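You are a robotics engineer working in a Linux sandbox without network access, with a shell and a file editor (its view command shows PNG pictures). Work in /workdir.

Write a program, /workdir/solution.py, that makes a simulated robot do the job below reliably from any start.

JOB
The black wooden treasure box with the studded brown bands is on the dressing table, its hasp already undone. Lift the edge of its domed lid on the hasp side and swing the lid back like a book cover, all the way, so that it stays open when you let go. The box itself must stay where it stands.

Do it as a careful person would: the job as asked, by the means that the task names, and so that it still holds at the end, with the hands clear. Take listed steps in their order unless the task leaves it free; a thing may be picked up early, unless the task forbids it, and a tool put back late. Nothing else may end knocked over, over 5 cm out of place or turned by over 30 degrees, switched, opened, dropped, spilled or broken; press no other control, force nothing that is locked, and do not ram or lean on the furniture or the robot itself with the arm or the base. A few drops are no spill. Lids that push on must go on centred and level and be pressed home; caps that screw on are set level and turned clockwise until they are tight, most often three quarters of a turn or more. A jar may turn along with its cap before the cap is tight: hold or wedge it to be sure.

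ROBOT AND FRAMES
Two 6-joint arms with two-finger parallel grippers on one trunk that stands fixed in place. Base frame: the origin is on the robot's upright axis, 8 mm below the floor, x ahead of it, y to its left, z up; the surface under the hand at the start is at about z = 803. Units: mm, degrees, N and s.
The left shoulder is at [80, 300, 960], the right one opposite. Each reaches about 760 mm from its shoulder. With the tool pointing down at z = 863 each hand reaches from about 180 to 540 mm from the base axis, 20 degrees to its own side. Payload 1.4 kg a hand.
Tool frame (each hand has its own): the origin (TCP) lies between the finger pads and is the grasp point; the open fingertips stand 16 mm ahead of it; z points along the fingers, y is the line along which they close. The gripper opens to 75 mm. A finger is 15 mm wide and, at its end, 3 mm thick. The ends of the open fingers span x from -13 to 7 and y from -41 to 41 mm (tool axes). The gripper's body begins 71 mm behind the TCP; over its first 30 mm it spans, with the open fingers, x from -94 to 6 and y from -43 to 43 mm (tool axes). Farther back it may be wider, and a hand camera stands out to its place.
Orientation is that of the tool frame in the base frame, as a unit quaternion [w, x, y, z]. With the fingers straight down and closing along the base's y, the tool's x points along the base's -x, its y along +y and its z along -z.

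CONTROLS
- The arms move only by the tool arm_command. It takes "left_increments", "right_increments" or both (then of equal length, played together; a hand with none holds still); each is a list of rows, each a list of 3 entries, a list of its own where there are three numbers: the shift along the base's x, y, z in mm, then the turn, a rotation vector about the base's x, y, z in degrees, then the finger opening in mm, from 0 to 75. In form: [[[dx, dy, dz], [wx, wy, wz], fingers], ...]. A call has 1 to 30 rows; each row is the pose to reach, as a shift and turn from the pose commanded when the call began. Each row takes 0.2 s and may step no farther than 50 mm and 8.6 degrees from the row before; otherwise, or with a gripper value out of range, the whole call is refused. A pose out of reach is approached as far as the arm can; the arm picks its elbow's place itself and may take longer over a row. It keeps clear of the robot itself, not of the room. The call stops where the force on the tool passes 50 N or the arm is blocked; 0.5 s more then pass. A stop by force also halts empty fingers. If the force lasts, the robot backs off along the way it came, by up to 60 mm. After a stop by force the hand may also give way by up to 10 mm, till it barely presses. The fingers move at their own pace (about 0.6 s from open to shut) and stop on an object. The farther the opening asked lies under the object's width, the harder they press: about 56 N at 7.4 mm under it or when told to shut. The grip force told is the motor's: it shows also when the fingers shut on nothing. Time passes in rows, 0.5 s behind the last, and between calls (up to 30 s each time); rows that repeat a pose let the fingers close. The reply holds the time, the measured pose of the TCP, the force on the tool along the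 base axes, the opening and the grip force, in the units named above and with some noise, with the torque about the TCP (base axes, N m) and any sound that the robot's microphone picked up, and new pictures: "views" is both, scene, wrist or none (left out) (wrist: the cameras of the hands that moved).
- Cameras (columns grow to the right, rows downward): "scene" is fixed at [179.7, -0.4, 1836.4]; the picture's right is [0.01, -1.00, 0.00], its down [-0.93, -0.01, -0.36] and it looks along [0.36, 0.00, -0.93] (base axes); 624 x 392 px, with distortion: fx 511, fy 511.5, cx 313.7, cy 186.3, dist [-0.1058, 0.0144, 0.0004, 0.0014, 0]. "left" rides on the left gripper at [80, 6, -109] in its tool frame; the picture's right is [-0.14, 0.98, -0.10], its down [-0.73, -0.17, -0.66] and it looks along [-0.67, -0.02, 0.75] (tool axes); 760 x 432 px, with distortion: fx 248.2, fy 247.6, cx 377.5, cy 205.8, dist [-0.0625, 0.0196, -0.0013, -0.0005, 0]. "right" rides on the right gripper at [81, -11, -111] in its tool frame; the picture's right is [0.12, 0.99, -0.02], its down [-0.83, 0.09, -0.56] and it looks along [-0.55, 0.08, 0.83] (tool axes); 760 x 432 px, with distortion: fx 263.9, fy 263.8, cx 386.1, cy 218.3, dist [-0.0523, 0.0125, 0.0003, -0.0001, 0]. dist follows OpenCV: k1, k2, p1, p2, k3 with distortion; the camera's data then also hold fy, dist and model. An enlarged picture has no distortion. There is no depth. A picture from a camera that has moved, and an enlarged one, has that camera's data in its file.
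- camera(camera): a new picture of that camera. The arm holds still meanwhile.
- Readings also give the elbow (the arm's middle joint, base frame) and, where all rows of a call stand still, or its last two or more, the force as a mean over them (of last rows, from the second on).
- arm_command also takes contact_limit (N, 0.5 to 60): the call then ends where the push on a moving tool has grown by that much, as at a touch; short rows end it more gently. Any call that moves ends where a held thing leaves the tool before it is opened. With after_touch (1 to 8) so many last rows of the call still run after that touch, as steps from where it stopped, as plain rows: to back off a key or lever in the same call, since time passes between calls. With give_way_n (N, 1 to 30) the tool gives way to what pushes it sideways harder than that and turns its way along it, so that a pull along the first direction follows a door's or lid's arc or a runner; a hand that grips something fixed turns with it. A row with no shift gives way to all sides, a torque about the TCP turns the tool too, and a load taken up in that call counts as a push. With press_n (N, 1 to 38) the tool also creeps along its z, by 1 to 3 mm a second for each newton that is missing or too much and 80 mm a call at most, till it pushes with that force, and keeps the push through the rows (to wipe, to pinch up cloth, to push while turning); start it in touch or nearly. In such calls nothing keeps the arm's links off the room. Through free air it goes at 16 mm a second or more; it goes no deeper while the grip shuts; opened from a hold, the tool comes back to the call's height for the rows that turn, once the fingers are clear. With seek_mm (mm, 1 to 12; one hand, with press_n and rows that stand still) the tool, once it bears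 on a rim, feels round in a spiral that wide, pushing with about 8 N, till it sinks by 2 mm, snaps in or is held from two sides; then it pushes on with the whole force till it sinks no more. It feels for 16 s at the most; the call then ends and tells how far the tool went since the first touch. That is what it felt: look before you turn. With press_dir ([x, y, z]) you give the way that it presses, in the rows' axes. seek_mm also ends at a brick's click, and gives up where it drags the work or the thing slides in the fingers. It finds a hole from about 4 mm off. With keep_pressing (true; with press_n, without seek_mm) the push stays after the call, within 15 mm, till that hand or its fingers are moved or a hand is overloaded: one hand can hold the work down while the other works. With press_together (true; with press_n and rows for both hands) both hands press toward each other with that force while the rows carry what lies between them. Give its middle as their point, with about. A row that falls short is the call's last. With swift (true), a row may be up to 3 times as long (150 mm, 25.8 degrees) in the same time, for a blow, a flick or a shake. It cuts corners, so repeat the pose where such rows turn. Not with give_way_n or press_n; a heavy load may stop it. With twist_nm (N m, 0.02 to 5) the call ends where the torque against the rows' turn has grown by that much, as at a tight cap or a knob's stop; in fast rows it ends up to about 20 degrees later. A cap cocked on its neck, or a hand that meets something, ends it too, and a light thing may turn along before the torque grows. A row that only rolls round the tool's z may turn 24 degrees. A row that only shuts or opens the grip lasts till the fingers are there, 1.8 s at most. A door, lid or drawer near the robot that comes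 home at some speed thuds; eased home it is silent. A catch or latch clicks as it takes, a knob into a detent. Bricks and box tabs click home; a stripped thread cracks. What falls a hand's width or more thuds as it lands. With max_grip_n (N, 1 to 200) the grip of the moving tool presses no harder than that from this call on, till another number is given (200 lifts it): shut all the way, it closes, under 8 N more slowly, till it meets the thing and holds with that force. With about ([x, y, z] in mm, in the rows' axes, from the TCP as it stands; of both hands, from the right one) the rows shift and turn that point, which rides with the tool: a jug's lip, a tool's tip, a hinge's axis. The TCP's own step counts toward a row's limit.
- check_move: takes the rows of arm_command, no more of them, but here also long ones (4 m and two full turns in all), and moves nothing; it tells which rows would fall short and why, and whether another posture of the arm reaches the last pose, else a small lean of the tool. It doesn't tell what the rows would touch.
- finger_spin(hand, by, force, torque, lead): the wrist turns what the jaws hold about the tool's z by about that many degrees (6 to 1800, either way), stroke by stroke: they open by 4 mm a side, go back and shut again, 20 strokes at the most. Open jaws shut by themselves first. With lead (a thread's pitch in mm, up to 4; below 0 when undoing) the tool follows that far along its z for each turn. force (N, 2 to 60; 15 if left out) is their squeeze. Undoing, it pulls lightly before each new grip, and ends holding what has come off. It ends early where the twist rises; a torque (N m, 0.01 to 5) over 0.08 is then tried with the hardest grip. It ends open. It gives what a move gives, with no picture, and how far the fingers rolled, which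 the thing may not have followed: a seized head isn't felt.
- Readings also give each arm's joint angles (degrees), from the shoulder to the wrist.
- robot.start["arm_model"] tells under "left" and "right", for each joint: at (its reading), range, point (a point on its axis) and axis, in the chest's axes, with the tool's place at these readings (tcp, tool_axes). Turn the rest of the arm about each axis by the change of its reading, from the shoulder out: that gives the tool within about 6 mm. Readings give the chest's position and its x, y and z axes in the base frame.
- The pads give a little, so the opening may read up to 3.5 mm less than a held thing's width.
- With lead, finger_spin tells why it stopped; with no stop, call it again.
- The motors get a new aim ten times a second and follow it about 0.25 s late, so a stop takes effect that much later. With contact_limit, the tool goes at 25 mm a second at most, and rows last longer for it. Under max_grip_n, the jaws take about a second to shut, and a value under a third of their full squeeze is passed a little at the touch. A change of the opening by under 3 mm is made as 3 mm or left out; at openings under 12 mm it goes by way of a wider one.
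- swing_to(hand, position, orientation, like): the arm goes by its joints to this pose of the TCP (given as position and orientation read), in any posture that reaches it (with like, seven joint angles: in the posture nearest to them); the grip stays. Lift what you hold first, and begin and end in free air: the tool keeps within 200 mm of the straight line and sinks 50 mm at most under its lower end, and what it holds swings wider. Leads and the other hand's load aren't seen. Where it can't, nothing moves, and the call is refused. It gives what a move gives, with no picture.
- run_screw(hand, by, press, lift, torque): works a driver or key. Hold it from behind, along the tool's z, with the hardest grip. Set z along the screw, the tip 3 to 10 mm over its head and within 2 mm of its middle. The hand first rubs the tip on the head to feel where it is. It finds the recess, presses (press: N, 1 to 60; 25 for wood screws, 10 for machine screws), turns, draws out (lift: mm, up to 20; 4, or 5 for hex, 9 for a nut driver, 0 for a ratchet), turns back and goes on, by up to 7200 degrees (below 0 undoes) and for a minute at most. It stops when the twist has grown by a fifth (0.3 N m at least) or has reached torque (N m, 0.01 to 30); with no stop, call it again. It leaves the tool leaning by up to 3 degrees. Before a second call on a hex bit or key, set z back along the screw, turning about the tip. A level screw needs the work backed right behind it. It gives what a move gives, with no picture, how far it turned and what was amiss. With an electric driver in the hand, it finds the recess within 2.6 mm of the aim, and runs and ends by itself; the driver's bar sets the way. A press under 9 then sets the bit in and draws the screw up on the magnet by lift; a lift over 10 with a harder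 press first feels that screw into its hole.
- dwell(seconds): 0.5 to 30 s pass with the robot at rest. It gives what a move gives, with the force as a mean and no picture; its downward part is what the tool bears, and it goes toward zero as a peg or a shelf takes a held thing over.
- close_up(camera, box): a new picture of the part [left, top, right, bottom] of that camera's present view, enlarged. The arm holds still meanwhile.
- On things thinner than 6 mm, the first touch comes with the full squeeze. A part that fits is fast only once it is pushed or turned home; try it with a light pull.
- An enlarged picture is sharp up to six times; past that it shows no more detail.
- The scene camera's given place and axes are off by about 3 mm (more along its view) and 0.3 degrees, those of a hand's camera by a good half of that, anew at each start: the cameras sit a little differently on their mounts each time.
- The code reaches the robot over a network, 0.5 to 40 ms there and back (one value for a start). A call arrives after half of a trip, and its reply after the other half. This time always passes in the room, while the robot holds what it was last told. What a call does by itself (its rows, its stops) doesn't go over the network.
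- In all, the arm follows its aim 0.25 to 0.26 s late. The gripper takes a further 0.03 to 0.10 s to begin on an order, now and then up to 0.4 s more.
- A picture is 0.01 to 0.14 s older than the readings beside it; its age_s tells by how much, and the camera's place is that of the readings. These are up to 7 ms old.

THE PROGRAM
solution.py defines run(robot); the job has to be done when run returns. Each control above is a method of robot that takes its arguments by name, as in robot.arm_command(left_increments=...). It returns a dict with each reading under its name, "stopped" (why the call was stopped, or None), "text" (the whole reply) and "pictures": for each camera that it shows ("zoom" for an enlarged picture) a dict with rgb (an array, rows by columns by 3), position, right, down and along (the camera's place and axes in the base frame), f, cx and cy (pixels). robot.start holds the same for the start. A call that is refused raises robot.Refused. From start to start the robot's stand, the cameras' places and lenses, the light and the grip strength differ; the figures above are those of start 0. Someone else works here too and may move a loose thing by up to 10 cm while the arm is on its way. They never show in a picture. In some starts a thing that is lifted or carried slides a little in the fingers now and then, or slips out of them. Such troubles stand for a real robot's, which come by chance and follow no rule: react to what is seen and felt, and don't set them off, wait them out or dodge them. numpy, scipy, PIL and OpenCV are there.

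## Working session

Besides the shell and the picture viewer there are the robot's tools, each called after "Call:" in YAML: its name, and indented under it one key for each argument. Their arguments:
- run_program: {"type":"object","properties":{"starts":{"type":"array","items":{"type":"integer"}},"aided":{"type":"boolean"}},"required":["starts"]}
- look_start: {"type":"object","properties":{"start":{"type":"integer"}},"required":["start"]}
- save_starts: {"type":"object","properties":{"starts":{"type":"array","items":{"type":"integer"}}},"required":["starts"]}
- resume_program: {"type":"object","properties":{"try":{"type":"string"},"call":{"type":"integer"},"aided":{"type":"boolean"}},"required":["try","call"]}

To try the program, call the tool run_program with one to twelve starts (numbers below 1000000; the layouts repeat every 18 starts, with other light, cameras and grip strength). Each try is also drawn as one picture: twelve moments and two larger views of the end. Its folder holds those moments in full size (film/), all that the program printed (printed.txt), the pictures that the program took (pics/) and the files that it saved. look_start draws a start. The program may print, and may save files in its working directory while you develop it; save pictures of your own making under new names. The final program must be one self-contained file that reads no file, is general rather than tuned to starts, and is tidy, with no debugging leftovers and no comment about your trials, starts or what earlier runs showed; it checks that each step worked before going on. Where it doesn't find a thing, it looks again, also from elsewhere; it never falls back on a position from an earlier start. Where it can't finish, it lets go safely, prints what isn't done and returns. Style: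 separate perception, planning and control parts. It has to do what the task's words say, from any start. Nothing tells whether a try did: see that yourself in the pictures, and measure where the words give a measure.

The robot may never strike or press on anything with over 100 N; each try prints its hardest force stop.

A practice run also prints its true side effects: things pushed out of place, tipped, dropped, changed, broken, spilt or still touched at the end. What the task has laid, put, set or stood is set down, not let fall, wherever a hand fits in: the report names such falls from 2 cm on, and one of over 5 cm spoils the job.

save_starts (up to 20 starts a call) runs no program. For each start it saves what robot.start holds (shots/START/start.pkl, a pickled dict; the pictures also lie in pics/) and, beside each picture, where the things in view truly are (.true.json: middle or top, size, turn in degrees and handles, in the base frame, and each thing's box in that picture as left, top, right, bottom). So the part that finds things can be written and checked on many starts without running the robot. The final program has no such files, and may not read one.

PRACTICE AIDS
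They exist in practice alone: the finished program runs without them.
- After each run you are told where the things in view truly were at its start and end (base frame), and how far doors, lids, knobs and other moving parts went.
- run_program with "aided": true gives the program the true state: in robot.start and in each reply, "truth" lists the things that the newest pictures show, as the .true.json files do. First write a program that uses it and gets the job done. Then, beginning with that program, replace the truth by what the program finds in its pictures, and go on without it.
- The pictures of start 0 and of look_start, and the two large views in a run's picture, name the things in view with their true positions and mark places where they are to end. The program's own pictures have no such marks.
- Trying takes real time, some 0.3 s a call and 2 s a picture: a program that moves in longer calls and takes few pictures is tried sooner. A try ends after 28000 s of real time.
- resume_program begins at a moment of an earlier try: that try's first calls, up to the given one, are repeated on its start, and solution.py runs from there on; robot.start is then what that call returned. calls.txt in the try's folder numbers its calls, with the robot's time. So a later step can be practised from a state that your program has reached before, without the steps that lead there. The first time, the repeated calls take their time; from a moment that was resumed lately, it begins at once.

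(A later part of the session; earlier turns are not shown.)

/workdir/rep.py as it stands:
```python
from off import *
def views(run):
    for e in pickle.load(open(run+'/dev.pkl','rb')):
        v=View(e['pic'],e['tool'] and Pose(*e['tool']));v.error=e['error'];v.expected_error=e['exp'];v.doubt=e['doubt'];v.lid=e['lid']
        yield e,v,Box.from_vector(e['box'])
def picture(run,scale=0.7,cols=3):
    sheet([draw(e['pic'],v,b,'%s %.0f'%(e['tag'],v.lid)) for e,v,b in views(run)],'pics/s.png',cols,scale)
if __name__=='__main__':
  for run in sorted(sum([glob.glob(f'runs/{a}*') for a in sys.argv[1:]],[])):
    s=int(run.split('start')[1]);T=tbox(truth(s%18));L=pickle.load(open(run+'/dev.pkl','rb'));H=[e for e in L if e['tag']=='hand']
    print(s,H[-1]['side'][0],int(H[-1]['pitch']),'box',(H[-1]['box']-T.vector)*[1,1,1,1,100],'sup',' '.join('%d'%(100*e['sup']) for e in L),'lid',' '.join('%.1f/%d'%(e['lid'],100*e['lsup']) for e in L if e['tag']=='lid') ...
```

Call:
run_program:
  starts: [111,112,114,115,116,118,119,120,121,123]

```text
start 111: the program ran to its end; ended at 68 s after 63 calls; force stops 0; side effects: none; picture: runs/009_start111/film.png
truly, at the start (base frame, mm): treasure box lid middle [522.0, -8.0, 899.0], turned to -0.0 degrees (shut 0.0, open 100.0); speaker play button middle [573.0, 355.0, 828.0], slid to -0.0 (shut 0.0, open 2.0); dry shampoo can cap middle [596.0, -222.0, 888.0], turned -136.0 degrees; portable radio speaker middle [597.0, 371.0, 806.0], turned -87.0 degrees; dry shampoo can middle [596.0, -222.0, 832.0], turned -136.0 degrees; no smoking sign middle [451.0, -543.0, 787.0], turned -96.0 degrees; roll-on cap middle [661.0, -227.0, 874.0], turned -127.0 degrees; roll-on deodorant middle [661.0, -227.0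, 835.0], turned -127.0 degrees; mascara cap middle [603.0, -498.0, 865.0], turned -141.0 degrees; lilac liner brush middle [661.0, 181.0, 893.0], turned -176.0 degrees; silver mascara middle [603.0, -498.0, 834.0], turned -141.0 degrees; square perfume bottle middle [686.0, 260.0, 929.0], turned -86.0 degrees; charging cable plug middle [370.0, -578.0, 790.0], turned 104.0 degrees; treasure box hasp middle [435.0, -5.0, 893.0], turned to 100.0 degrees (shut 0.0, open 100.0); powder jar middle [696.0, -333.0, 902.0], turned -91.0 degrees; powder jar lid middle [696.0, -333.0, 916.0], turned -91.0 degrees
truly, at the end (base frame, mm): treasure box lid middle [615.0, -10.0, 932.0], turned to 100.0 degrees (shut 0.0, open 100.0); speaker play button middle [573.0, 355.0, 828.0], slid to -0.0 (shut 0.0, open 2.0); speaker power button middle [571.0, 384.0, 828.0], slid to -0.0 (shut 0.0, open 2.0); dry shampoo can cap middle [596.0, -222.0, 888.0], turned -136.0 degrees; charging cable plug middle [370.0, -578.0, 790.0], turned 104.0 degrees; no smoking sign middle [451.0, -543.0, 787.0], turned -96.0 degrees; portable radio speaker middle [597.0, 371.0, 806.0], turned -87.0 degrees; dry shampoo can middle [596.0, -222.0, 832.0], turned -136.0 degrees; white charging cable middle [410.0, -599.0, 790.0]; mascara cap middle [603.0, -498.0, 865.0], turned -141.0 degrees; no entry sign middle [473.0, -579.0, 788.0], turned -98.0 degrees; square perfume bottle cap middle [686.0, 260.0, 975.0], turned -86.0 degrees; setting spray cap middle [679.0, -397.0, 1010.0], turned -134.0 degrees; charging cable plug middle [429.0, -628.0, 792.0], turned -104.0 degrees; silver mascara middle [603.0, -498.0, 834.0], turned -141.0 degrees; pink body mist cap middle [697.0, 309.0, 1002.0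], turned -64.0 degrees
truly, parts that move: treasure box lid turns from 0 (shut) to 100 (open) degrees: -0 at the start, -0 to 100 on the way, 100 at the end; speaker play button slides from 0 (shut) to 2 (open) mm: -0 at the start, -0 to -0 on the way, -0 at the end; treasure box hasp turns from 0 (shut) to 100 (open) degrees: 100 at the start, 100 to 100 on the way, 100 at the end; speaker power button slides from 0 (shut) to 2 (open) mm: -0 at the start, -0 to -0 on the way, -0 at the end; deodorant spray button slides from 0 (shut) to 3 (open) mm: -0 at the start, -0 to -0 on the way, -0 at the end; wide table drawer slides from 0 (shut) to 294 (open) mm: -0 at the start, -0 to -0 on the way, -0 at the end; lotion pump slides from 0 (shut) to 9 (open) mm: -0 at the start, -0 to -0 on the way, -0 at the end; peach perfume bottle spray button slides from 0 (shut) to 4 (open) mm: -0 at the start, -0 to -0 on the way, -0 at the end
The lid is open all the way and the hands are clear.

start 112: the program ran to its end; ended at 131 s after 110 calls; force stops 0; side effects: mousse tipped; mousse was pushed out of place; picture: runs/009_start112/film.png
truly, at the start (base frame, mm): treasure box lid middle [567.0, 66.0, 896.0], turned to -0.0 degrees (shut 0.0, open 100.0); speaker power button middle [562.0, 453.0, 824.0], slid to -0.0 (shut 0.0, open 2.0); charging cable plug middle [497.0, -508.0, 786.0], turned 112.0 degrees; portable radio speaker middle [589.0, 443.0, 802.0], turned -80.0 degrees; treasure box hasp middle [480.0, 56.0, 890.0], turned to 100.0 degrees (shut 0.0, open 100.0); no smoking sign middle [571.0, -463.0, 783.0], turned -89.0 degrees; mascara cap middle [643.0, -384.0, 792.0], turned -63.0 degrees; white charging cable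 middle [538.0, -523.0, 786.0]; lilac liner brush middle [676.0, 268.0, 886.0], turned -168.0 degrees; no entry sign middle [596.0, -496.0, 784.0], turned -91.0 degrees; silver mascara middle [667.0, -370.0, 792.0], turned -63.0 degrees; treasure box middle [562.0, 66.0, 827.0], turned -84.0 degrees; square perfume bottle middle [690.0, 348.0, 922.0], turned -78.0 degrees; square perfume bottle cap middle [690.0, 348.0, 968.0], turned -78.0 degrees; charging cable plug middle [561.0, -549.0, 788.0], turned -96.0 degrees; pink body mist middle [694.0, 397.0, 934.0], turned -56.0 degrees
truly, at the end (base frame, mm): treasure box lid middle [657.0, 78.0, 930.0], turned to 100.0 degrees (shut 0.0, open 100.0); speaker play button middle [567.0, 425.0, 824.0], slid to -0.0 (shut 0.0, open 2.0); speaker power button middle [562.0, 453.0, 824.0], slid to -0.0 (shut 0.0, open 2.0); charging cable plug middle [497.0, -508.0, 786.0], turned 112.0 degrees; portable radio speaker middle [589.0, 443.0, 802.0], turned -80.0 degrees; no smoking sign middle [571.0, -463.0, 783.0], turned -89.0 degrees; white charging cable middle [538.0, -523.0, 786.0]; mascara cap middle [643.0, -384.0, 792.0], turned -63.0 degrees; square perfume bottle cap middle [690.0, 348.0, 968.0], turned -78.0 degrees; lilac liner brush middle [676.0, 268.0, 886.0], turned -168.0 degrees; square perfume bottle middle [690.0, 348.0, 922.0], turned -78.0 degrees; pink body mist cap middle [694.0, 397.0, 993.0], turned -56.0 degrees; charging cable plug middle [561.0, -549.0, 788.0], turned -96.0 degrees; pink body mist middle [694.0, 397.0, 934.0], turned -56.0 degrees; no entry sign middle [596.0, -496.0, 784.0], turned -91.0 degrees; treasure box middle [559.0, 65.0, 827.0], turned -82.0 degrees
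truly, parts that move: treasure box lid turns from 0 (shut) to 100 (open) degrees: -0 at the start, -0 to 100 on the way, 100 at the end; speaker power button slides from 0 (shut) to 2 (open) mm: -0 at the start, -0 to -0 on the way, -0 at the end; treasure box hasp turns from 0 (shut) to 100 (open) degrees: 100 at the start, 100 to 100 on the way, 100 at the end; curler handle turns from 0 (shut) to 15 (open) degrees: -0 at the start, -0 to -0 on the way, -0 at the end; wide table drawer slides from 0 (shut) to 288 (open) mm: -0 at the start, -0 to -0 on the way, -0 at the end; speaker play button slides from 0 (shut) to 2 (open) mm: -0 at the start, -0 to -0 on the way, -0 at the end; drop-shaped perfume bottle spray button slides from 0 (shut) to 4 (open) mm: -0 at the start, -0 to -0 on the way, -0 at the end; lotion pump slides from 0 (shut) to 9 (open) mm: -0 at the start, -0 to -0 on the way, -0 at the end
Attempt 1: the lid stands at 89 degrees.
Attempt 2: the hand's camera doesn't show the box where it was.
Attempt 3: the hand's camera doesn't show the box where it was.
Attempt 4: the hand's camera doesn't show the box where it was.
Not done: the lid of the treasure box is not seen open all the way.

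start 114: the program ran to its end; ended at 66 s after 59 calls; force stops 0; side effects: mousse tipped; mousse was pushed out of place; picture: runs/009_start114/film.png
truly, at the start (base frame, mm): treasure box lid middle [588.0, -77.0, 816.0], turned to -0.0 degrees (shut 0.0, open 100.0); treasure box hasp middle [509.0, -71.0, 811.0], turned to 100.0 degrees (shut 0.0, open 100.0); treasure box middle [583.0, -77.0, 755.0], turned -94.0 degrees; green mousse can cap middle [700.0, -77.0, 914.0], turned -82.0 degrees; roll-on cap middle [660.0, -271.0, 793.0], turned -82.0 degrees; dry shampoo can cap middle [643.0, -338.0, 806.0], turned -139.0 degrees
truly, at the end (base frame, mm): treasure box lid middle [667.0, -80.0, 847.0], turned to 100.0 degrees (shut 0.0, open 100.0); dry shampoo can cap middle [643.0, -338.0, 806.0], turned -139.0 degrees; charging cable plug middle [429.0, -581.0, 718.0], turned 101.0 degrees; roll-on cap middle [660.0, -271.0, 793.0], turned -82.0 degrees; no smoking sign middle [503.0, -554.0, 715.0], turned -99.0 degrees; dry shampoo can middle [643.0, -338.0, 755.0], turned -139.0 degrees; speaker power button middle [648.0, 272.0, 752.0], slid to -0.0 (shut 0.0, open 1.0); speaker play button middle [648.0, 245.0, 752.0], slid to -0.0 (shut 0.0, open 1.0); white charging cable middle [463.0, -602.0, 718.0]; setting spray cap middle [713.0, -432.0, 915.0], turned -136.0 degrees; roll-on deodorant middle [660.0, -271.0, 758.0], turned -82.0 degrees; mascara cap middle [570.0, -547.0, 725.0], turned -63.0 degrees
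truly, parts that move: treasure box lid turns from 0 (shut) to 100 (open) degrees: -0 at the start, -0 to 100 on the way, 100 at the end; treasure box hasp turns from 0 (shut) to 100 (open) degrees: 100 at the start, 100 to 100 on the way, 100 at the end; speaker power button slides from 0 (shut) to 1 (open) mm: -0 at the start, -0 to -0 on the way, -0 at the end; speaker play button slides from 0 (shut) to 1 (open) mm: -0 at the start, -0 to -0 on the way, -0 at the end; wide table drawer slides from 0 (shut) to 264 (open) mm: -0 at the start, -0 to -0 on the way, -0 at the end; deodorant spray button slides from 0 (shut) to 3 (open) mm: -0 at the start, -0 to -0 on the way, -0 at the end; lotion pump slides from 0 (shut) to 8 (open) mm: -0 at the start, -0 to -0 on the way, -0 at the end; peach perfume bottle spray button slides from 0 (shut) to 4 (open) mm: -0 at the start, -0 to -0 on the way, -0 at the end
The lid is open all the way and the hands are clear.

start 115: the program ran to its end; ended at 66 s after 61 calls; force stops 0; side effects: none; picture: runs/009_start115/film.png
truly, at the start (base frame, mm): treasure box lid middle [543.0, -52.0, 840.0], turned to -0.0 degrees (shut 0.0, open 100.0); speaker power button middle [568.0, 307.0, 770.0], slid to -0.0 (shut 0.0, open 1.0); speaker play button middle [571.0, 281.0, 770.0], slid to -0.0 (shut 0.0, open 1.0); portable radio speaker middle [592.0, 296.0, 750.0], turned -84.0 degrees; dry shampoo can cap middle [644.0, -270.0, 824.0], turned -75.0 degrees; treasure box hasp middle [459.0, -54.0, 834.0], turned to 100.0 degrees (shut 0.0, open 100.0); dry shampoo can middle [644.0, -270.0, 773.0], turned -75.0 degrees; pink body mist middle [686.0, 245.0, 873.0], turned -61.0 degrees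; pink body mist cap middle [686.0, 245.0, 928.0], turned -61.0 degrees; square perfume bottle cap middle [679.0, 200.0, 904.0], turned -83.0 degrees; square perfume bottle middle [679.0, 200.0, 862.0], turned -83.0 degrees; no smoking sign middle [505.0, -544.0, 732.0], turned -93.0 degrees; roll-on cap middle [680.0, -206.0, 807.0], turned -98.0 degrees; treasure box middle [538.0, -52.0, 775.0], turned -88.0 degrees; mascara cap middle [641.0, -495.0, 800.0], turned -138.0 degrees; charging cable plug middle [433.0, -579.0, 735.0], turned 107.0 degrees
truly, at the end (base frame, mm): treasure box lid middle [636.0, -49.0, 873.0], turned to 100.0 degrees (shut 0.0, open 100.0); speaker power button middle [568.0, 307.0, 770.0], slid to -0.0 (shut 0.0, open 1.0); speaker play button middle [571.0, 281.0, 770.0], slid to -0.0 (shut 0.0, open 1.0); portable radio speaker middle [592.0, 296.0, 750.0], turned -84.0 degrees; dry shampoo can cap middle [644.0, -270.0, 824.0], turned -75.0 degrees; pink body mist cap middle [686.0, 245.0, 928.0], turned -61.0 degrees; charging cable plug middle [433.0, -579.0, 735.0], turned 107.0 degrees; square perfume bottle cap middle [679.0, 200.0, 904.0], turned -83.0 degrees; no smoking sign middle [505.0, -544.0, 732.0], turned -93.0 degrees; pink body mist middle [686.0, 245.0, 873.0], turned -61.0 degrees; square perfume bottle middle [679.0, 200.0, 862.0], turned -83.0 degrees; setting spray cap middle [705.0, -399.0, 936.0], turned -131.0 degrees; white charging cable middle [470.0, -596.0, 735.0]; dry shampoo can middle [644.0, -270.0, 773.0], turned -75.0 degrees; mascara cap middle [641.0, -495.0, 800.0], turned -138.0 degrees; travel atomiser cap middle [706.0, 214.0, 905.0], turned -86.0 degrees
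truly, parts that move: treasure box lid turns from 0 (shut) to 100 (open) degrees: -0 at the start, -0 to 100 on the way, 100 at the end; speaker power button slides from 0 (shut) to 1 (open) mm: -0 at the start, -0 to -0 on the way, -0 at the end; speaker play button slides from 0 (shut) to 1 (open) mm: -0 at the start, -0 to -0 on the way, -0 at the end; treasure box hasp turns from 0 (shut) to 100 (open) degrees: 100 at the start, 100 to 100 on the way, 100 at the end; deodorant spray button slides from 0 (shut) to 3 (open) mm: -0 at the start, -0 to -0 on the way, -0 at the end; wide table drawer slides from 0 (shut) to 269 (open) mm: -0 at the start, -0 to -0 on the way, -0 at the end; lotion pump slides from 0 (shut) to 9 (open) mm: -0 at the start, -0 to -0 on the way, -0 at the end; peach perfume bottle spray button slides from 0 (shut) to 4 (open) mm: -0 at the start, -0 to -0 on the way, -0 at the end
The lid is open all the way and the hands are clear.

start 116: the program ran to its end; ended at 65 s after 61 calls; force stops 0; side effects: none; picture: runs/009_start116/film.png
truly, at the start (base frame, mm): treasure box lid middle [497.0, 69.0, 920.0], turned to -0.0 degrees (shut 0.0, open 100.0); speaker play button middle [520.0, 437.0, 848.0], slid to -0.0 (shut 0.0, open 2.0); mascara cap middle [533.0, -436.0, 818.0], turned -81.0 degrees; no smoking sign middle [468.0, -475.0, 806.0], turned -92.0 degrees; speaker power button middle [516.0, 466.0, 848.0], slid to -0.0 (shut 0.0, open 2.0); portable radio speaker middle [543.0, 455.0, 826.0], turned -83.0 degrees; lilac liner brush middle [622.0, 269.0, 913.0], turned -171.0 degrees; charging cable plug middle [390.0, -516.0, 810.0], turned 108.0 degrees; treasure box hasp middle [410.0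, 64.0, 913.0], turned to 100.0 degrees (shut 0.0, open 100.0); dry shampoo can cap middle [608.0, -188.0, 908.0], turned -124.0 degrees; dry shampoo can middle [608.0, -188.0, 851.0], turned -124.0 degrees; no entry sign middle [492.0, -510.0, 808.0], turned -94.0 degrees; white charging cable middle [431.0, -534.0, 809.0]; treasure box middle [492.0, 68.0, 851.0], turned -87.0 degrees; square perfume bottle middle [641.0, 350.0, 949.0], turned -82.0 degrees; square perfume bottle cap middle [641.0, 350.0, 996.0], turned -82.0 degrees
truly, at the end (base frame, mm): treasure box lid middle [591.0, 74.0, 953.0], turned to 100.0 degrees (shut 0.0, open 100.0); charging cable plug middle [390.0, -516.0, 810.0], turned 108.0 degrees; speaker play button middle [520.0, 437.0, 848.0], slid to -0.0 (shut 0.0, open 2.0); no smoking sign middle [468.0, -475.0, 806.0], turned -92.0 degrees; mascara cap middle [533.0, -436.0, 818.0], turned -81.0 degrees; speaker power button middle [516.0, 466.0, 848.0], slid to -0.0 (shut 0.0, open 2.0); white charging cable middle [431.0, -534.0, 809.0]; portable radio speaker middle [543.0, 455.0, 826.0], turned -83.0 degrees; no entry sign middle [492.0, -510.0, 808.0], turned -94.0 degrees; silver mascara middle [563.0, -430.0, 817.0], turned -81.0 degrees; charging cable plug middle [453.0, -562.0, 811.0], turned -100.0 degrees; lilac liner brush middle [622.0, 269.0, 913.0], turned -171.0 degrees; dry shampoo can cap middle [608.0, -188.0, 908.0], turned -124.0 degrees; square perfume bottle cap middle [641.0, 350.0, 996.0], turned -82.0 degrees; square perfume bottle middle [641.0, 350.0, 949.0], turned -82.0 degrees; pink body mist cap middle [648.0, 400.0, 1023.0], turned -60.0 degrees
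truly, parts that move: treasure box lid turns from 0 (shut) to 100 (open) degrees: -0 at the start, -0 to 100 on the way, 100 at the end; speaker play button slides from 0 (shut) to 2 (open) mm: -0 at the start, -0 to -0 on the way, -0 at the end; speaker power button slides from 0 (shut) to 2 (open) mm: -0 at the start, -0 to -0 on the way, -0 at the end; treasure box hasp turns from 0 (shut) to 100 (open) degrees: 100 at the start, 100 to 100 on the way, 100 at the end; curler handle turns from 0 (shut) to 15 (open) degrees: -0 at the start, -0 to -0 on the way, -0 at the end; wide table drawer slides from 0 (shut) to 297 (open) mm: -0 at the start, -0 to -0 on the way, -0 at the end; lotion pump slides from 0 (shut) to 10 (open) mm: -0 at the start, -0 to -0 on the way, -0 at the end; peach perfume bottle spray button slides from 0 (shut) to 4 (open) mm: -0 at the start, -0 to -0 on the way, -0 at the end
The lid is open all the way and the hands are clear.

start 118: the program ran to its end; ended at 138 s after 121 calls; force stops 0; side effects: none; picture: runs/009_start118/film.png
truly, at the start (base frame, mm): treasure box lid middle [478.0, 93.0, 920.0], turned to -0.0 degrees (shut 0.0, open 100.0); no smoking sign middle [438.0, -458.0, 803.0], turned -93.0 degrees; speaker play button middle [508.0, 466.0, 846.0], slid to -0.0 (shut 0.0, open 2.0); treasure box hasp middle [388.0, 90.0, 913.0], turned to 100.0 degrees (shut 0.0, open 100.0); lilac liner brush middle [609.0, 294.0, 912.0], turned -172.0 degrees; mascara cap middle [590.0, -402.0, 881.0], turned -138.0 degrees; charging cable plug middle [358.0, -498.0, 807.0], turned 107.0 degrees; no entry sign middle [462.0, -494.0, 805.0], turned -95.0 degrees; silver mascara middle [590.0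, -402.0, 849.0], turned -138.0 degrees; treasure box middle [473.0, 93.0, 849.0], turned -88.0 degrees; speaker power button middle [505.0, 496.0, 846.0], slid to -0.0 (shut 0.0, open 2.0); white charging cable middle [399.0, -517.0, 806.0]; portable radio speaker middle [533.0, 484.0, 823.0], turned -84.0 degrees; square perfume bottle middle [630.0, 376.0, 949.0], turned -83.0 degrees; dry shampoo can cap middle [615.0, -157.0, 907.0], turned -126.0 degrees; charging cable plug middle [421.0, -546.0, 809.0], turned -101.0 degrees
truly, at the end (base frame, mm): treasure box lid middle [575.0, 96.0, 955.0], turned to 100.0 degrees (shut 0.0, open 100.0); charging cable plug middle [358.0, -498.0, 807.0], turned 107.0 degrees; white charging cable middle [399.0, -517.0, 806.0]; no smoking sign middle [438.0, -458.0, 803.0], turned -93.0 degrees; charging cable plug middle [421.0, -546.0, 809.0], turned -101.0 degrees; no entry sign middle [462.0, -494.0, 805.0], turned -95.0 degrees; speaker play button middle [508.0, 466.0, 846.0], slid to -0.0 (shut 0.0, open 2.0); speaker power button middle [505.0, 496.0, 846.0], slid to -0.0 (shut 0.0, open 2.0); mascara cap middle [590.0, -402.0, 881.0], turned -138.0 degrees; lilac liner brush middle [609.0, 294.0, 912.0], turned -172.0 degrees; portable radio speaker middle [533.0, 484.0, 823.0], turned -84.0 degrees; treasure box middle [473.0, 92.0, 849.0], turned -88.0 degrees; square perfume bottle cap middle [630.0, 376.0, 996.0], turned -83.0 degrees; cotton pad jar lid middle [577.0, -564.0, 963.0], turned -88.0 degrees; silver mascara middle [590.0, -402.0, 849.0], turned -138.0 degrees; square perfume bottle middle [630.0, 376.0, 949.0], turned -83.0 degrees
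truly, parts that move: treasure box lid turns from 0 (shut) to 100 (open) degrees: -0 at the start, -0 to 100 on the way, 100 at the end; speaker play button slides from 0 (shut) to 2 (open) mm: -0 at the start, -0 to -0 on the way, -0 at the end; treasure box hasp turns from 0 (shut) to 100 (open) degrees: 100 at the start, 100 to 100 on the way, 100 at the end; speaker power button slides from 0 (shut) to 2 (open) mm: -0 at the start, -0 to -0 on the way, -0 at the end; curler handle turns from 0 (shut) to 15 (open) degrees: -0 at the start, -0 to -0 on the way, -0 at the end; wide table drawer slides from 0 (shut) to 301 (open) mm: -0 at the start, -0 to -0 on the way, -0 at the end; lotion pump slides from 0 (shut) to 10 (open) mm: -0 at the start, -0 to -0 on the way, -0 at the end
Attempt 1: the lid stands at 95 degrees.
Attempt 2: the hand's camera doesn't show the box where it was.
Attempt 3: the lid's path is out of reach.
Attempt 4: the lid's path is out of reach.
Not done: the lid of the treasure box is not seen open all the way.

start 119: the program ran to its end; ended at 63 s after 62 calls; force stops 0; side effects: none; picture: runs/009_start119/film.png
truly, at the start (base frame, mm): treasure box lid middle [518.0, -71.0, 854.0], turned to -0.0 degrees (shut 0.0, open 100.0); dry shampoo can cap middle [581.0, -352.0, 839.0], turned 176.0 degrees; speaker power button middle [587.0, 288.0, 784.0], slid to -0.0 (shut 0.0, open 1.0); dry shampoo can middle [581.0, -352.0, 787.0], turned 176.0 degrees; speaker play button middle [586.0, 261.0, 784.0], slid to -0.0 (shut 0.0, open 1.0); roll-on cap middle [621.0, -239.0, 821.0], turned -158.0 degrees; portable radio speaker middle [610.0, 274.0, 764.0], turned -91.0 degrees; treasure box hasp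 middle [434.0, -64.0, 848.0], turned to 100.0 degrees (shut 0.0, open 100.0); roll-on deodorant middle [621.0, -239.0, 788.0], turned -158.0 degrees; powder jar lid middle [659.0, -383.0, 864.0], turned -95.0 degrees; small face mist cap middle [668.0, -323.0, 842.0], turned -131.0 degrees; powder jar middle [659.0, -383.0, 852.0], turned -95.0 degrees; setting spray middle [640.0, -440.0, 892.0], turned -138.0 degrees; treasure box middle [513.0, -71.0, 788.0], turned -95.0 degrees; deodorant spray button middle [678.0, -285.0, 921.0], slid to -0.0 (shut 0.0, open 3.0); mascara cap middle [563.0, -529.0, 814.0], turned -145.0 degrees
truly, at the end (base frame, mm): treasure box lid middle [607.0, -80.0, 887.0], turned to 100.0 degrees (shut 0.0, open 100.0); dry shampoo can cap middle [581.0, -352.0, 839.0], turned 176.0 degrees; speaker power button middle [587.0, 288.0, 784.0], slid to -0.0 (shut 0.0, open 1.0); dry shampoo can middle [581.0, -352.0, 787.0], turned 176.0 degrees; speaker play button middle [586.0, 261.0, 784.0], slid to -0.0 (shut 0.0, open 1.0); setting spray cap middle [640.0, -440.0, 952.0], turned -138.0 degrees; charging cable plug middle [343.0, -590.0, 749.0], turned 100.0 degrees; no smoking sign middle [420.0, -562.0, 745.0], turned -100.0 degrees; mascara cap middle [563.0, -529.0, 814.0], turned -145.0 degrees; roll-on cap middle [621.0, -239.0, 821.0], turned -158.0 degrees; setting spray middle [640.0, -440.0, 892.0], turned -138.0 degrees; portable radio speaker middle [610.0, 274.0, 764.0], turned -91.0 degrees; white charging cable middle [378.0, -611.0, 748.0]; powder jar lid middle [659.0, -383.0, 864.0], turned -95.0 degrees; deodorant spray button middle [678.0, -285.0, 921.0], slid to -0.0 (shut 0.0, open 3.0); powder jar middle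 [659.0, -383.0, 852.0], turned -95.0 degrees
truly, parts that move: treasure box lid turns from 0 (shut) to 100 (open) degrees: -0 at the start, -0 to 100 on the way, 100 at the end; speaker power button slides from 0 (shut) to 1 (open) mm: -0 at the start, -0 to -0 on the way, -0 at the end; speaker play button slides from 0 (shut) to 1 (open) mm: -0 at the start, -0 to -0 on the way, -0 at the end; treasure box hasp turns from 0 (shut) to 100 (open) degrees: 100 at the start, 100 to 100 on the way, 100 at the end; deodorant spray button slides from 0 (shut) to 3 (open) mm: -0 at the start, -0 to -0 on the way, -0 at the end; wide table drawer slides from 0 (shut) to 273 (open) mm: -0 at the start, -0 to -0 on the way, -0 at the end; lotion pump slides from 0 (shut) to 9 (open) mm: -0 at the start, -0 to -0 on the way, -0 at the end; peach perfume bottle spray button slides from 0 (shut) to 4 (open) mm: -0 at the start, -0 to -0 on the way, -0 at the end
The lid is open all the way and the hands are clear.

start 120: the program ran to its end; ended at 66 s after 65 calls; force stops 0; side effects: none; picture: runs/009_start120/film.png
truly, at the start (base frame, mm): treasure box lid middle [569.0, -139.0, 817.0], turned to -0.0 degrees (shut 0.0, open 100.0); treasure box hasp middle [490.0, -131.0, 811.0], turned to 100.0 degrees (shut 0.0, open 100.0); treasure box middle [564.0, -139.0, 755.0], turned -96.0 degrees; green mousse can cap middle [711.0, -137.0, 912.0], turned -149.0 degrees; dry shampoo can cap middle [656.0, -372.0, 805.0], turned -133.0 degrees; speaker power button middle [641.0, 205.0, 752.0], slid to -0.0 (shut 0.0, open 1.0); roll-on cap middle [676.0, -343.0, 791.0], turned -131.0 degrees; speaker play button middle [640.0, 179.0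, 752.0], slid to -0.0 (shut 0.0, open 1.0)
truly, at the end (base frame, mm): treasure box lid middle [654.0, -148.0, 848.0], turned to 100.0 degrees (shut 0.0, open 100.0); treasure box hasp middle [662.0, -149.0, 927.0], turned to 100.0 degrees (shut 0.0, open 100.0); dry shampoo can cap middle [656.0, -372.0, 805.0], turned -133.0 degrees; treasure box middle [565.0, -138.0, 755.0], turned -96.0 degrees; setting spray cap middle [681.0, -496.0, 913.0], turned -138.0 degrees; charging cable plug middle [394.0, -634.0, 718.0], turned 99.0 degrees; roll-on cap middle [676.0, -343.0, 791.0], turned -131.0 degrees; speaker power button middle [641.0, 205.0, 752.0], slid to -0.0 (shut 0.0, open 1.0); no smoking sign middle [468.0, -609.0, 714.0], turned -101.0 degrees; dry shampoo can middle [656.0, -372.0, 754.0], turned -133.0 degrees; speaker play button middle [640.0, 179.0, 752.0], slid to -0.0 (shut 0.0, open 1.0); mascara cap middle [606.0, -580.0, 784.0], turned -146.0 degrees; setting spray middle [681.0, -496.0, 855.0], turned -138.0 degrees
truly, parts that move: treasure box lid turns from 0 (shut) to 100 (open) degrees: -0 at the start, -0 to 100 on the way, 100 at the end; treasure box hasp turns from 0 (shut) to 100 (open) degrees: 100 at the start, 100 to 100 on the way, 100 at the end; speaker power button slides from 0 (shut) to 1 (open) mm: -0 at the start, -0 to -0 on the way, -0 at the end; speaker play button slides from 0 (shut) to 1 (open) mm: -0 at the start, -0 to -0 on the way, -0 at the end; wide table drawer slides from 0 (shut) to 262 (open) mm: 0 at the start, 0 to 0 on the way, 0 at the end; peach perfume bottle spray button slides from 0 (shut) to 4 (open) mm: -0 at the start, -0 to -0 on the way, -0 at the end; lotion pump slides from 0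 (shut) to 8 (open) mm: -0 at the start, -0 to -0 on the way, -0 at the end
The lid is open all the way and the hands are clear.

start 121: the program ran to its end; ended at 70 s after 63 calls; force stops 0; side effects: none; picture: runs/009_start121/film.png
truly, at the start (base frame, mm): treasure box lid middle [595.0, -24.0, 813.0], turned to -0.0 degrees (shut 0.0, open 100.0); treasure box hasp middle [518.0, -30.0, 807.0], turned to 100.0 degrees (shut 0.0, open 100.0); treasure box middle [591.0, -24.0, 752.0], turned -85.0 degrees; speaker play button middle [606.0, 305.0, 750.0], slid to -0.0 (shut 0.0, open 1.0); speaker power button middle [602.0, 331.0, 750.0], slid to -0.0 (shut 0.0, open 1.0); square perfume bottle cap middle [717.0, 231.0, 882.0], turned -80.0 degrees
truly, at the end (base frame, mm): treasure box lid middle [675.0, -17.0, 843.0], turned to 100.0 degrees (shut 0.0, open 100.0); speaker power button middle [602.0, 331.0, 750.0], slid to -0.0 (shut 0.0, open 1.0); speaker play button middle [606.0, 305.0, 750.0], slid to -0.0 (shut 0.0, open 1.0); portable radio speaker middle [627.0, 322.0, 730.0], turned -81.0 degrees; charging cable plug middle [514.0, -549.0, 715.0], turned 110.0 degrees; pink body mist cap middle [722.0, 276.0, 906.0], turned -58.0 degrees; square perfume bottle cap middle [717.0, 231.0, 882.0], turned -80.0 degrees; pink body mist middle [722.0, 276.0, 852.0], turned -58.0 degrees
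truly, parts that move: treasure box lid turns from 0 (shut) to 100 (open) degrees: -0 at the start, -0 to 100 on the way, 100 at the end; treasure box hasp turns from 0 (shut) to 100 (open) degrees: 100 at the start, 100 to 100 on the way, 100 at the end; speaker play button slides from 0 (shut) to 1 (open) mm: -0 at the start, -0 to -0 on the way, -0 at the end; speaker power button slides from 0 (shut) to 1 (open) mm: -0 at the start, -0 to -0 on the way, -0 at the end; wide table drawer slides from 0 (shut) to 265 (open) mm: -0 at the start, -0 to -0 on the way, -0 at the end; deodorant spray button slides from 0 (shut) to 3 (open) mm: -0 at the start, -0 to -0 on the way, -0 at the end; lotion pump slides from 0 (shut) to 9 (open) mm: -0 at the start, -0 to -0 on the way, -0 at the end; peach perfume bottle spray button slides from 0 (shut) to 4 (open) mm: -0 at the start, -0 to -0 on the way, -0 at the end
The lid is open all the way and the hands are clear.

start 123: the program ran to its end; ended at 69 s after 64 calls; force stops 0; side effects: none; picture: runs/009_start123/film.png
truly, at the start (base frame, mm): treasure box lid middle [547.0, -31.0, 928.0], turned to -0.0 degrees (shut 0.0, open 100.0); dry shampoo can middle [607.0, -279.0, 856.0], turned -138.0 degrees; dry shampoo can cap middle [607.0, -279.0, 913.0], turned -138.0 degrees; speaker play button middle [631.0, 332.0, 853.0], slid to -0.0 (shut 0.0, open 2.0); speaker power button middle [633.0, 361.0, 853.0], slid to -0.0 (shut 0.0, open 2.0); portable radio speaker middle [658.0, 345.0, 830.0], turned -93.0 degrees; wide table drawer middle [523.0, -130.0, 717.0], slid to 0.0 (shut 0.0, open 300.0); no smoking sign middle [426.0, -568.0, 810.0], turned -102.0 degrees; treasure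 box hasp middle [456.0, -21.0, 922.0], turned to 100.0 degrees (shut 0.0, open 100.0); roll-on cap middle [690.0, -255.0, 899.0], turned -155.0 degrees; roll-on deodorant middle [690.0, -255.0, 859.0], turned -155.0 degrees; silver mascara middle [584.0, -536.0, 857.0], turned -147.0 degrees; mascara cap middle [584.0, -536.0, 889.0], turned -147.0 degrees; charging cable plug middle [340.0, -596.0, 814.0], turned 98.0 degrees; powder jar middle [693.0, -377.0, 928.0], turned -97.0 degrees; small face mist middle [705.0, -312.0, 860.0], turned -132.0 degrees
truly, at the end (base frame, mm): treasure box lid middle [644.0, -43.0, 964.0], turned to 100.0 degrees (shut 0.0, open 100.0); dry shampoo can cap middle [607.0, -279.0, 913.0], turned -138.0 degrees; charging cable plug middle [340.0, -596.0, 814.0], turned 98.0 degrees; no smoking sign middle [426.0, -568.0, 810.0], turned -102.0 degrees; dry shampoo can middle [607.0, -279.0, 856.0], turned -138.0 degrees; speaker play button middle [631.0, 332.0, 853.0], slid to -0.0 (shut 0.0, open 2.0); white charging cable middle [378.0, -621.0, 813.0]; speaker power button middle [633.0, 361.0, 853.0], slid to -0.0 (shut 0.0, open 2.0); mascara cap middle [584.0, -536.0, 889.0], turned -147.0 degrees; no entry sign middle [444.0, -607.0, 812.0], turned -104.0 degrees; silver mascara middle [584.0, -536.0, 857.0], turned -147.0 degrees; portable radio speaker middle [658.0, 345.0, 830.0], turned -93.0 degrees; charging cable plug middle [395.0, -652.0, 815.0], turned -109.0 degrees; setting spray cap middle [670.0, -440.0, 1038.0], turned -139.0 degrees; setting spray middle [670.0, -440.0, 971.0], turned -139.0 degrees; powder jar lid middle [693.0, -377.0, 941.0], turned -97.0 degrees
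truly, parts that move: treasure box lid turns from 0 (shut) to 100 (open) degrees: -0 at the start, -0 to 100 on the way, 100 at the end; speaker play button slides from 0 (shut) to 2 (open) mm: -0 at the start, -0 to -0 on the way, -0 at the end; speaker power button slides from 0 (shut) to 2 (open) mm: -0 at the start, -0 to -0 on the way, -0 at the end; wide table drawer slides from 0 (shut) to 300 (open) mm: 0 at the start, 0 to 0 on the way, 0 at the end; treasure box hasp turns from 0 (shut) to 100 (open) degrees: 100 at the start, 100 to 100 on the way, 100 at the end; lotion pump slides from 0 (shut) to 10 (open) mm: -0 at the start, -0 to -0 on the way, -0 at the end; peach perfume bottle spray button slides from 0 (shut) to 4 (open) mm: -0 at the start, -0 to -0 on the way, -0 at the end; curler handle turns from 0 (shut) to 15 (open) degrees: -0 at the start, -0 to -0 on the way, -0 at the end
The lid is open all the way and the hands are clear.
```

```bash
cd /workdir; python3 rep.py 009
```

```text
111 r 14 box [-0.1  2.1  3.6  0.  -0.8] sup 94 89 82 94 97 73 96 lid 0.1/86 19.7/94 99.6/69 100.0/93 d [3 0 0] [ 3 -3 -2] [ 2 -1 -3] [ 1  1 -4] [ 1 -3 -2]
112 l 14 box [-11.2 -10.8  -7.    1.5  -3.2] sup 96 89 94 90 99 90 80 81 77 1 77 13 77 0 lid 0.1/82 20.6/97 100.3/84 89.1/73 89.1/73 d [6 5 1] [-5  4  3] [-6  2  4] [-6  1  3] [-4 -2  6] [ 0 -8 -2] [-1 -3  0] [ 0 -7 -2]
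114 r 14 box [-8.4  1.1  8.9  0.4 -1. ] sup 98 96 96 97 98 83 95 lid 0.0/94 20.1/93 99.6/77 99.6/90 d [-2 -5  1] [ 3 -5  0] [ 1 -2 -1] [ 1 -2 -4] [ 1  3 -4]
115 r 20 box [ 5.8  2.4 -6.3 -0.5  0.6] sup 92 95 94 97 98 91 89 lid 0.4/94 20.3/86 98.1/83 100.1/77 d [4 0 1] [1 0 2] [-1  2  2] [-2  1  1] [-7 -1  5]
116 l 14 box [-5.4 -2.8  2.7 -0.3  0.1] sup 88 93 97 92 95 78 94 lid 0.1/85 20.4/86 96.4/80 99.4/87 d [-1  0  0] [ 1 -1  3] [-1 -3  3] [-2 -4  1] [ 8 -6 -7]
118 l 20 box [-11.4 -45.9 -31.    0.9  -6.3] sup 95 96 98 97 99 94 88 88 52 66 5 53 77 47 76 lid 0.2/96 20.7/97 99.8/89 94.4/88 94.4/89 d [ 7  0 -1] [8 1 2] [ 7 -1  0] [ 6 -1 -2] [ 4 -8 -2] [ 3 -8 -3]
119 r 20 box [ 1.4 -0.9 -5.   0.4  0.6] sup 97 90 93 99 96 93 92 lid 0.1/98 19.4/88 97.2/89 99.8/85 d [ 1 -7  3] [-5 -6  5] [-7 -4  4] [-8 -3  3] [-13   1   6]
120 r 20 box [-4.5  1.4  1.6 -0.  -0.1] sup 95 88 94 88 80 92 93 lid -0.0/89 20.5/66 100.7/85 99.3/86 d [-2  0  0] [-5 -1 -2] [-6  2 -2] [-6  3 -3] [-10   5  -2]
121 r 14 box [-0.9  0.5  0.6  0.4 -0. ] sup 92 93 85 95 98 92 89 lid 0.0/91 19.8/96 98.3/87 100.0/80 d [ 2 -4  2] [ 1 -3  2] [0 0 1] [ 0  0 -1] [0 4 1]
123 r 14 box [ 5.  -2.3 -5.8  0.8  1.1] sup 95 96 98 95 99 89 97 lid 0.3/91 22.2/97 99.8/82 99.8/94 d [-2 -3  2] [-6 -2  0] [-6  0  1] [-5  1  2] [-7 -2  8]
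```

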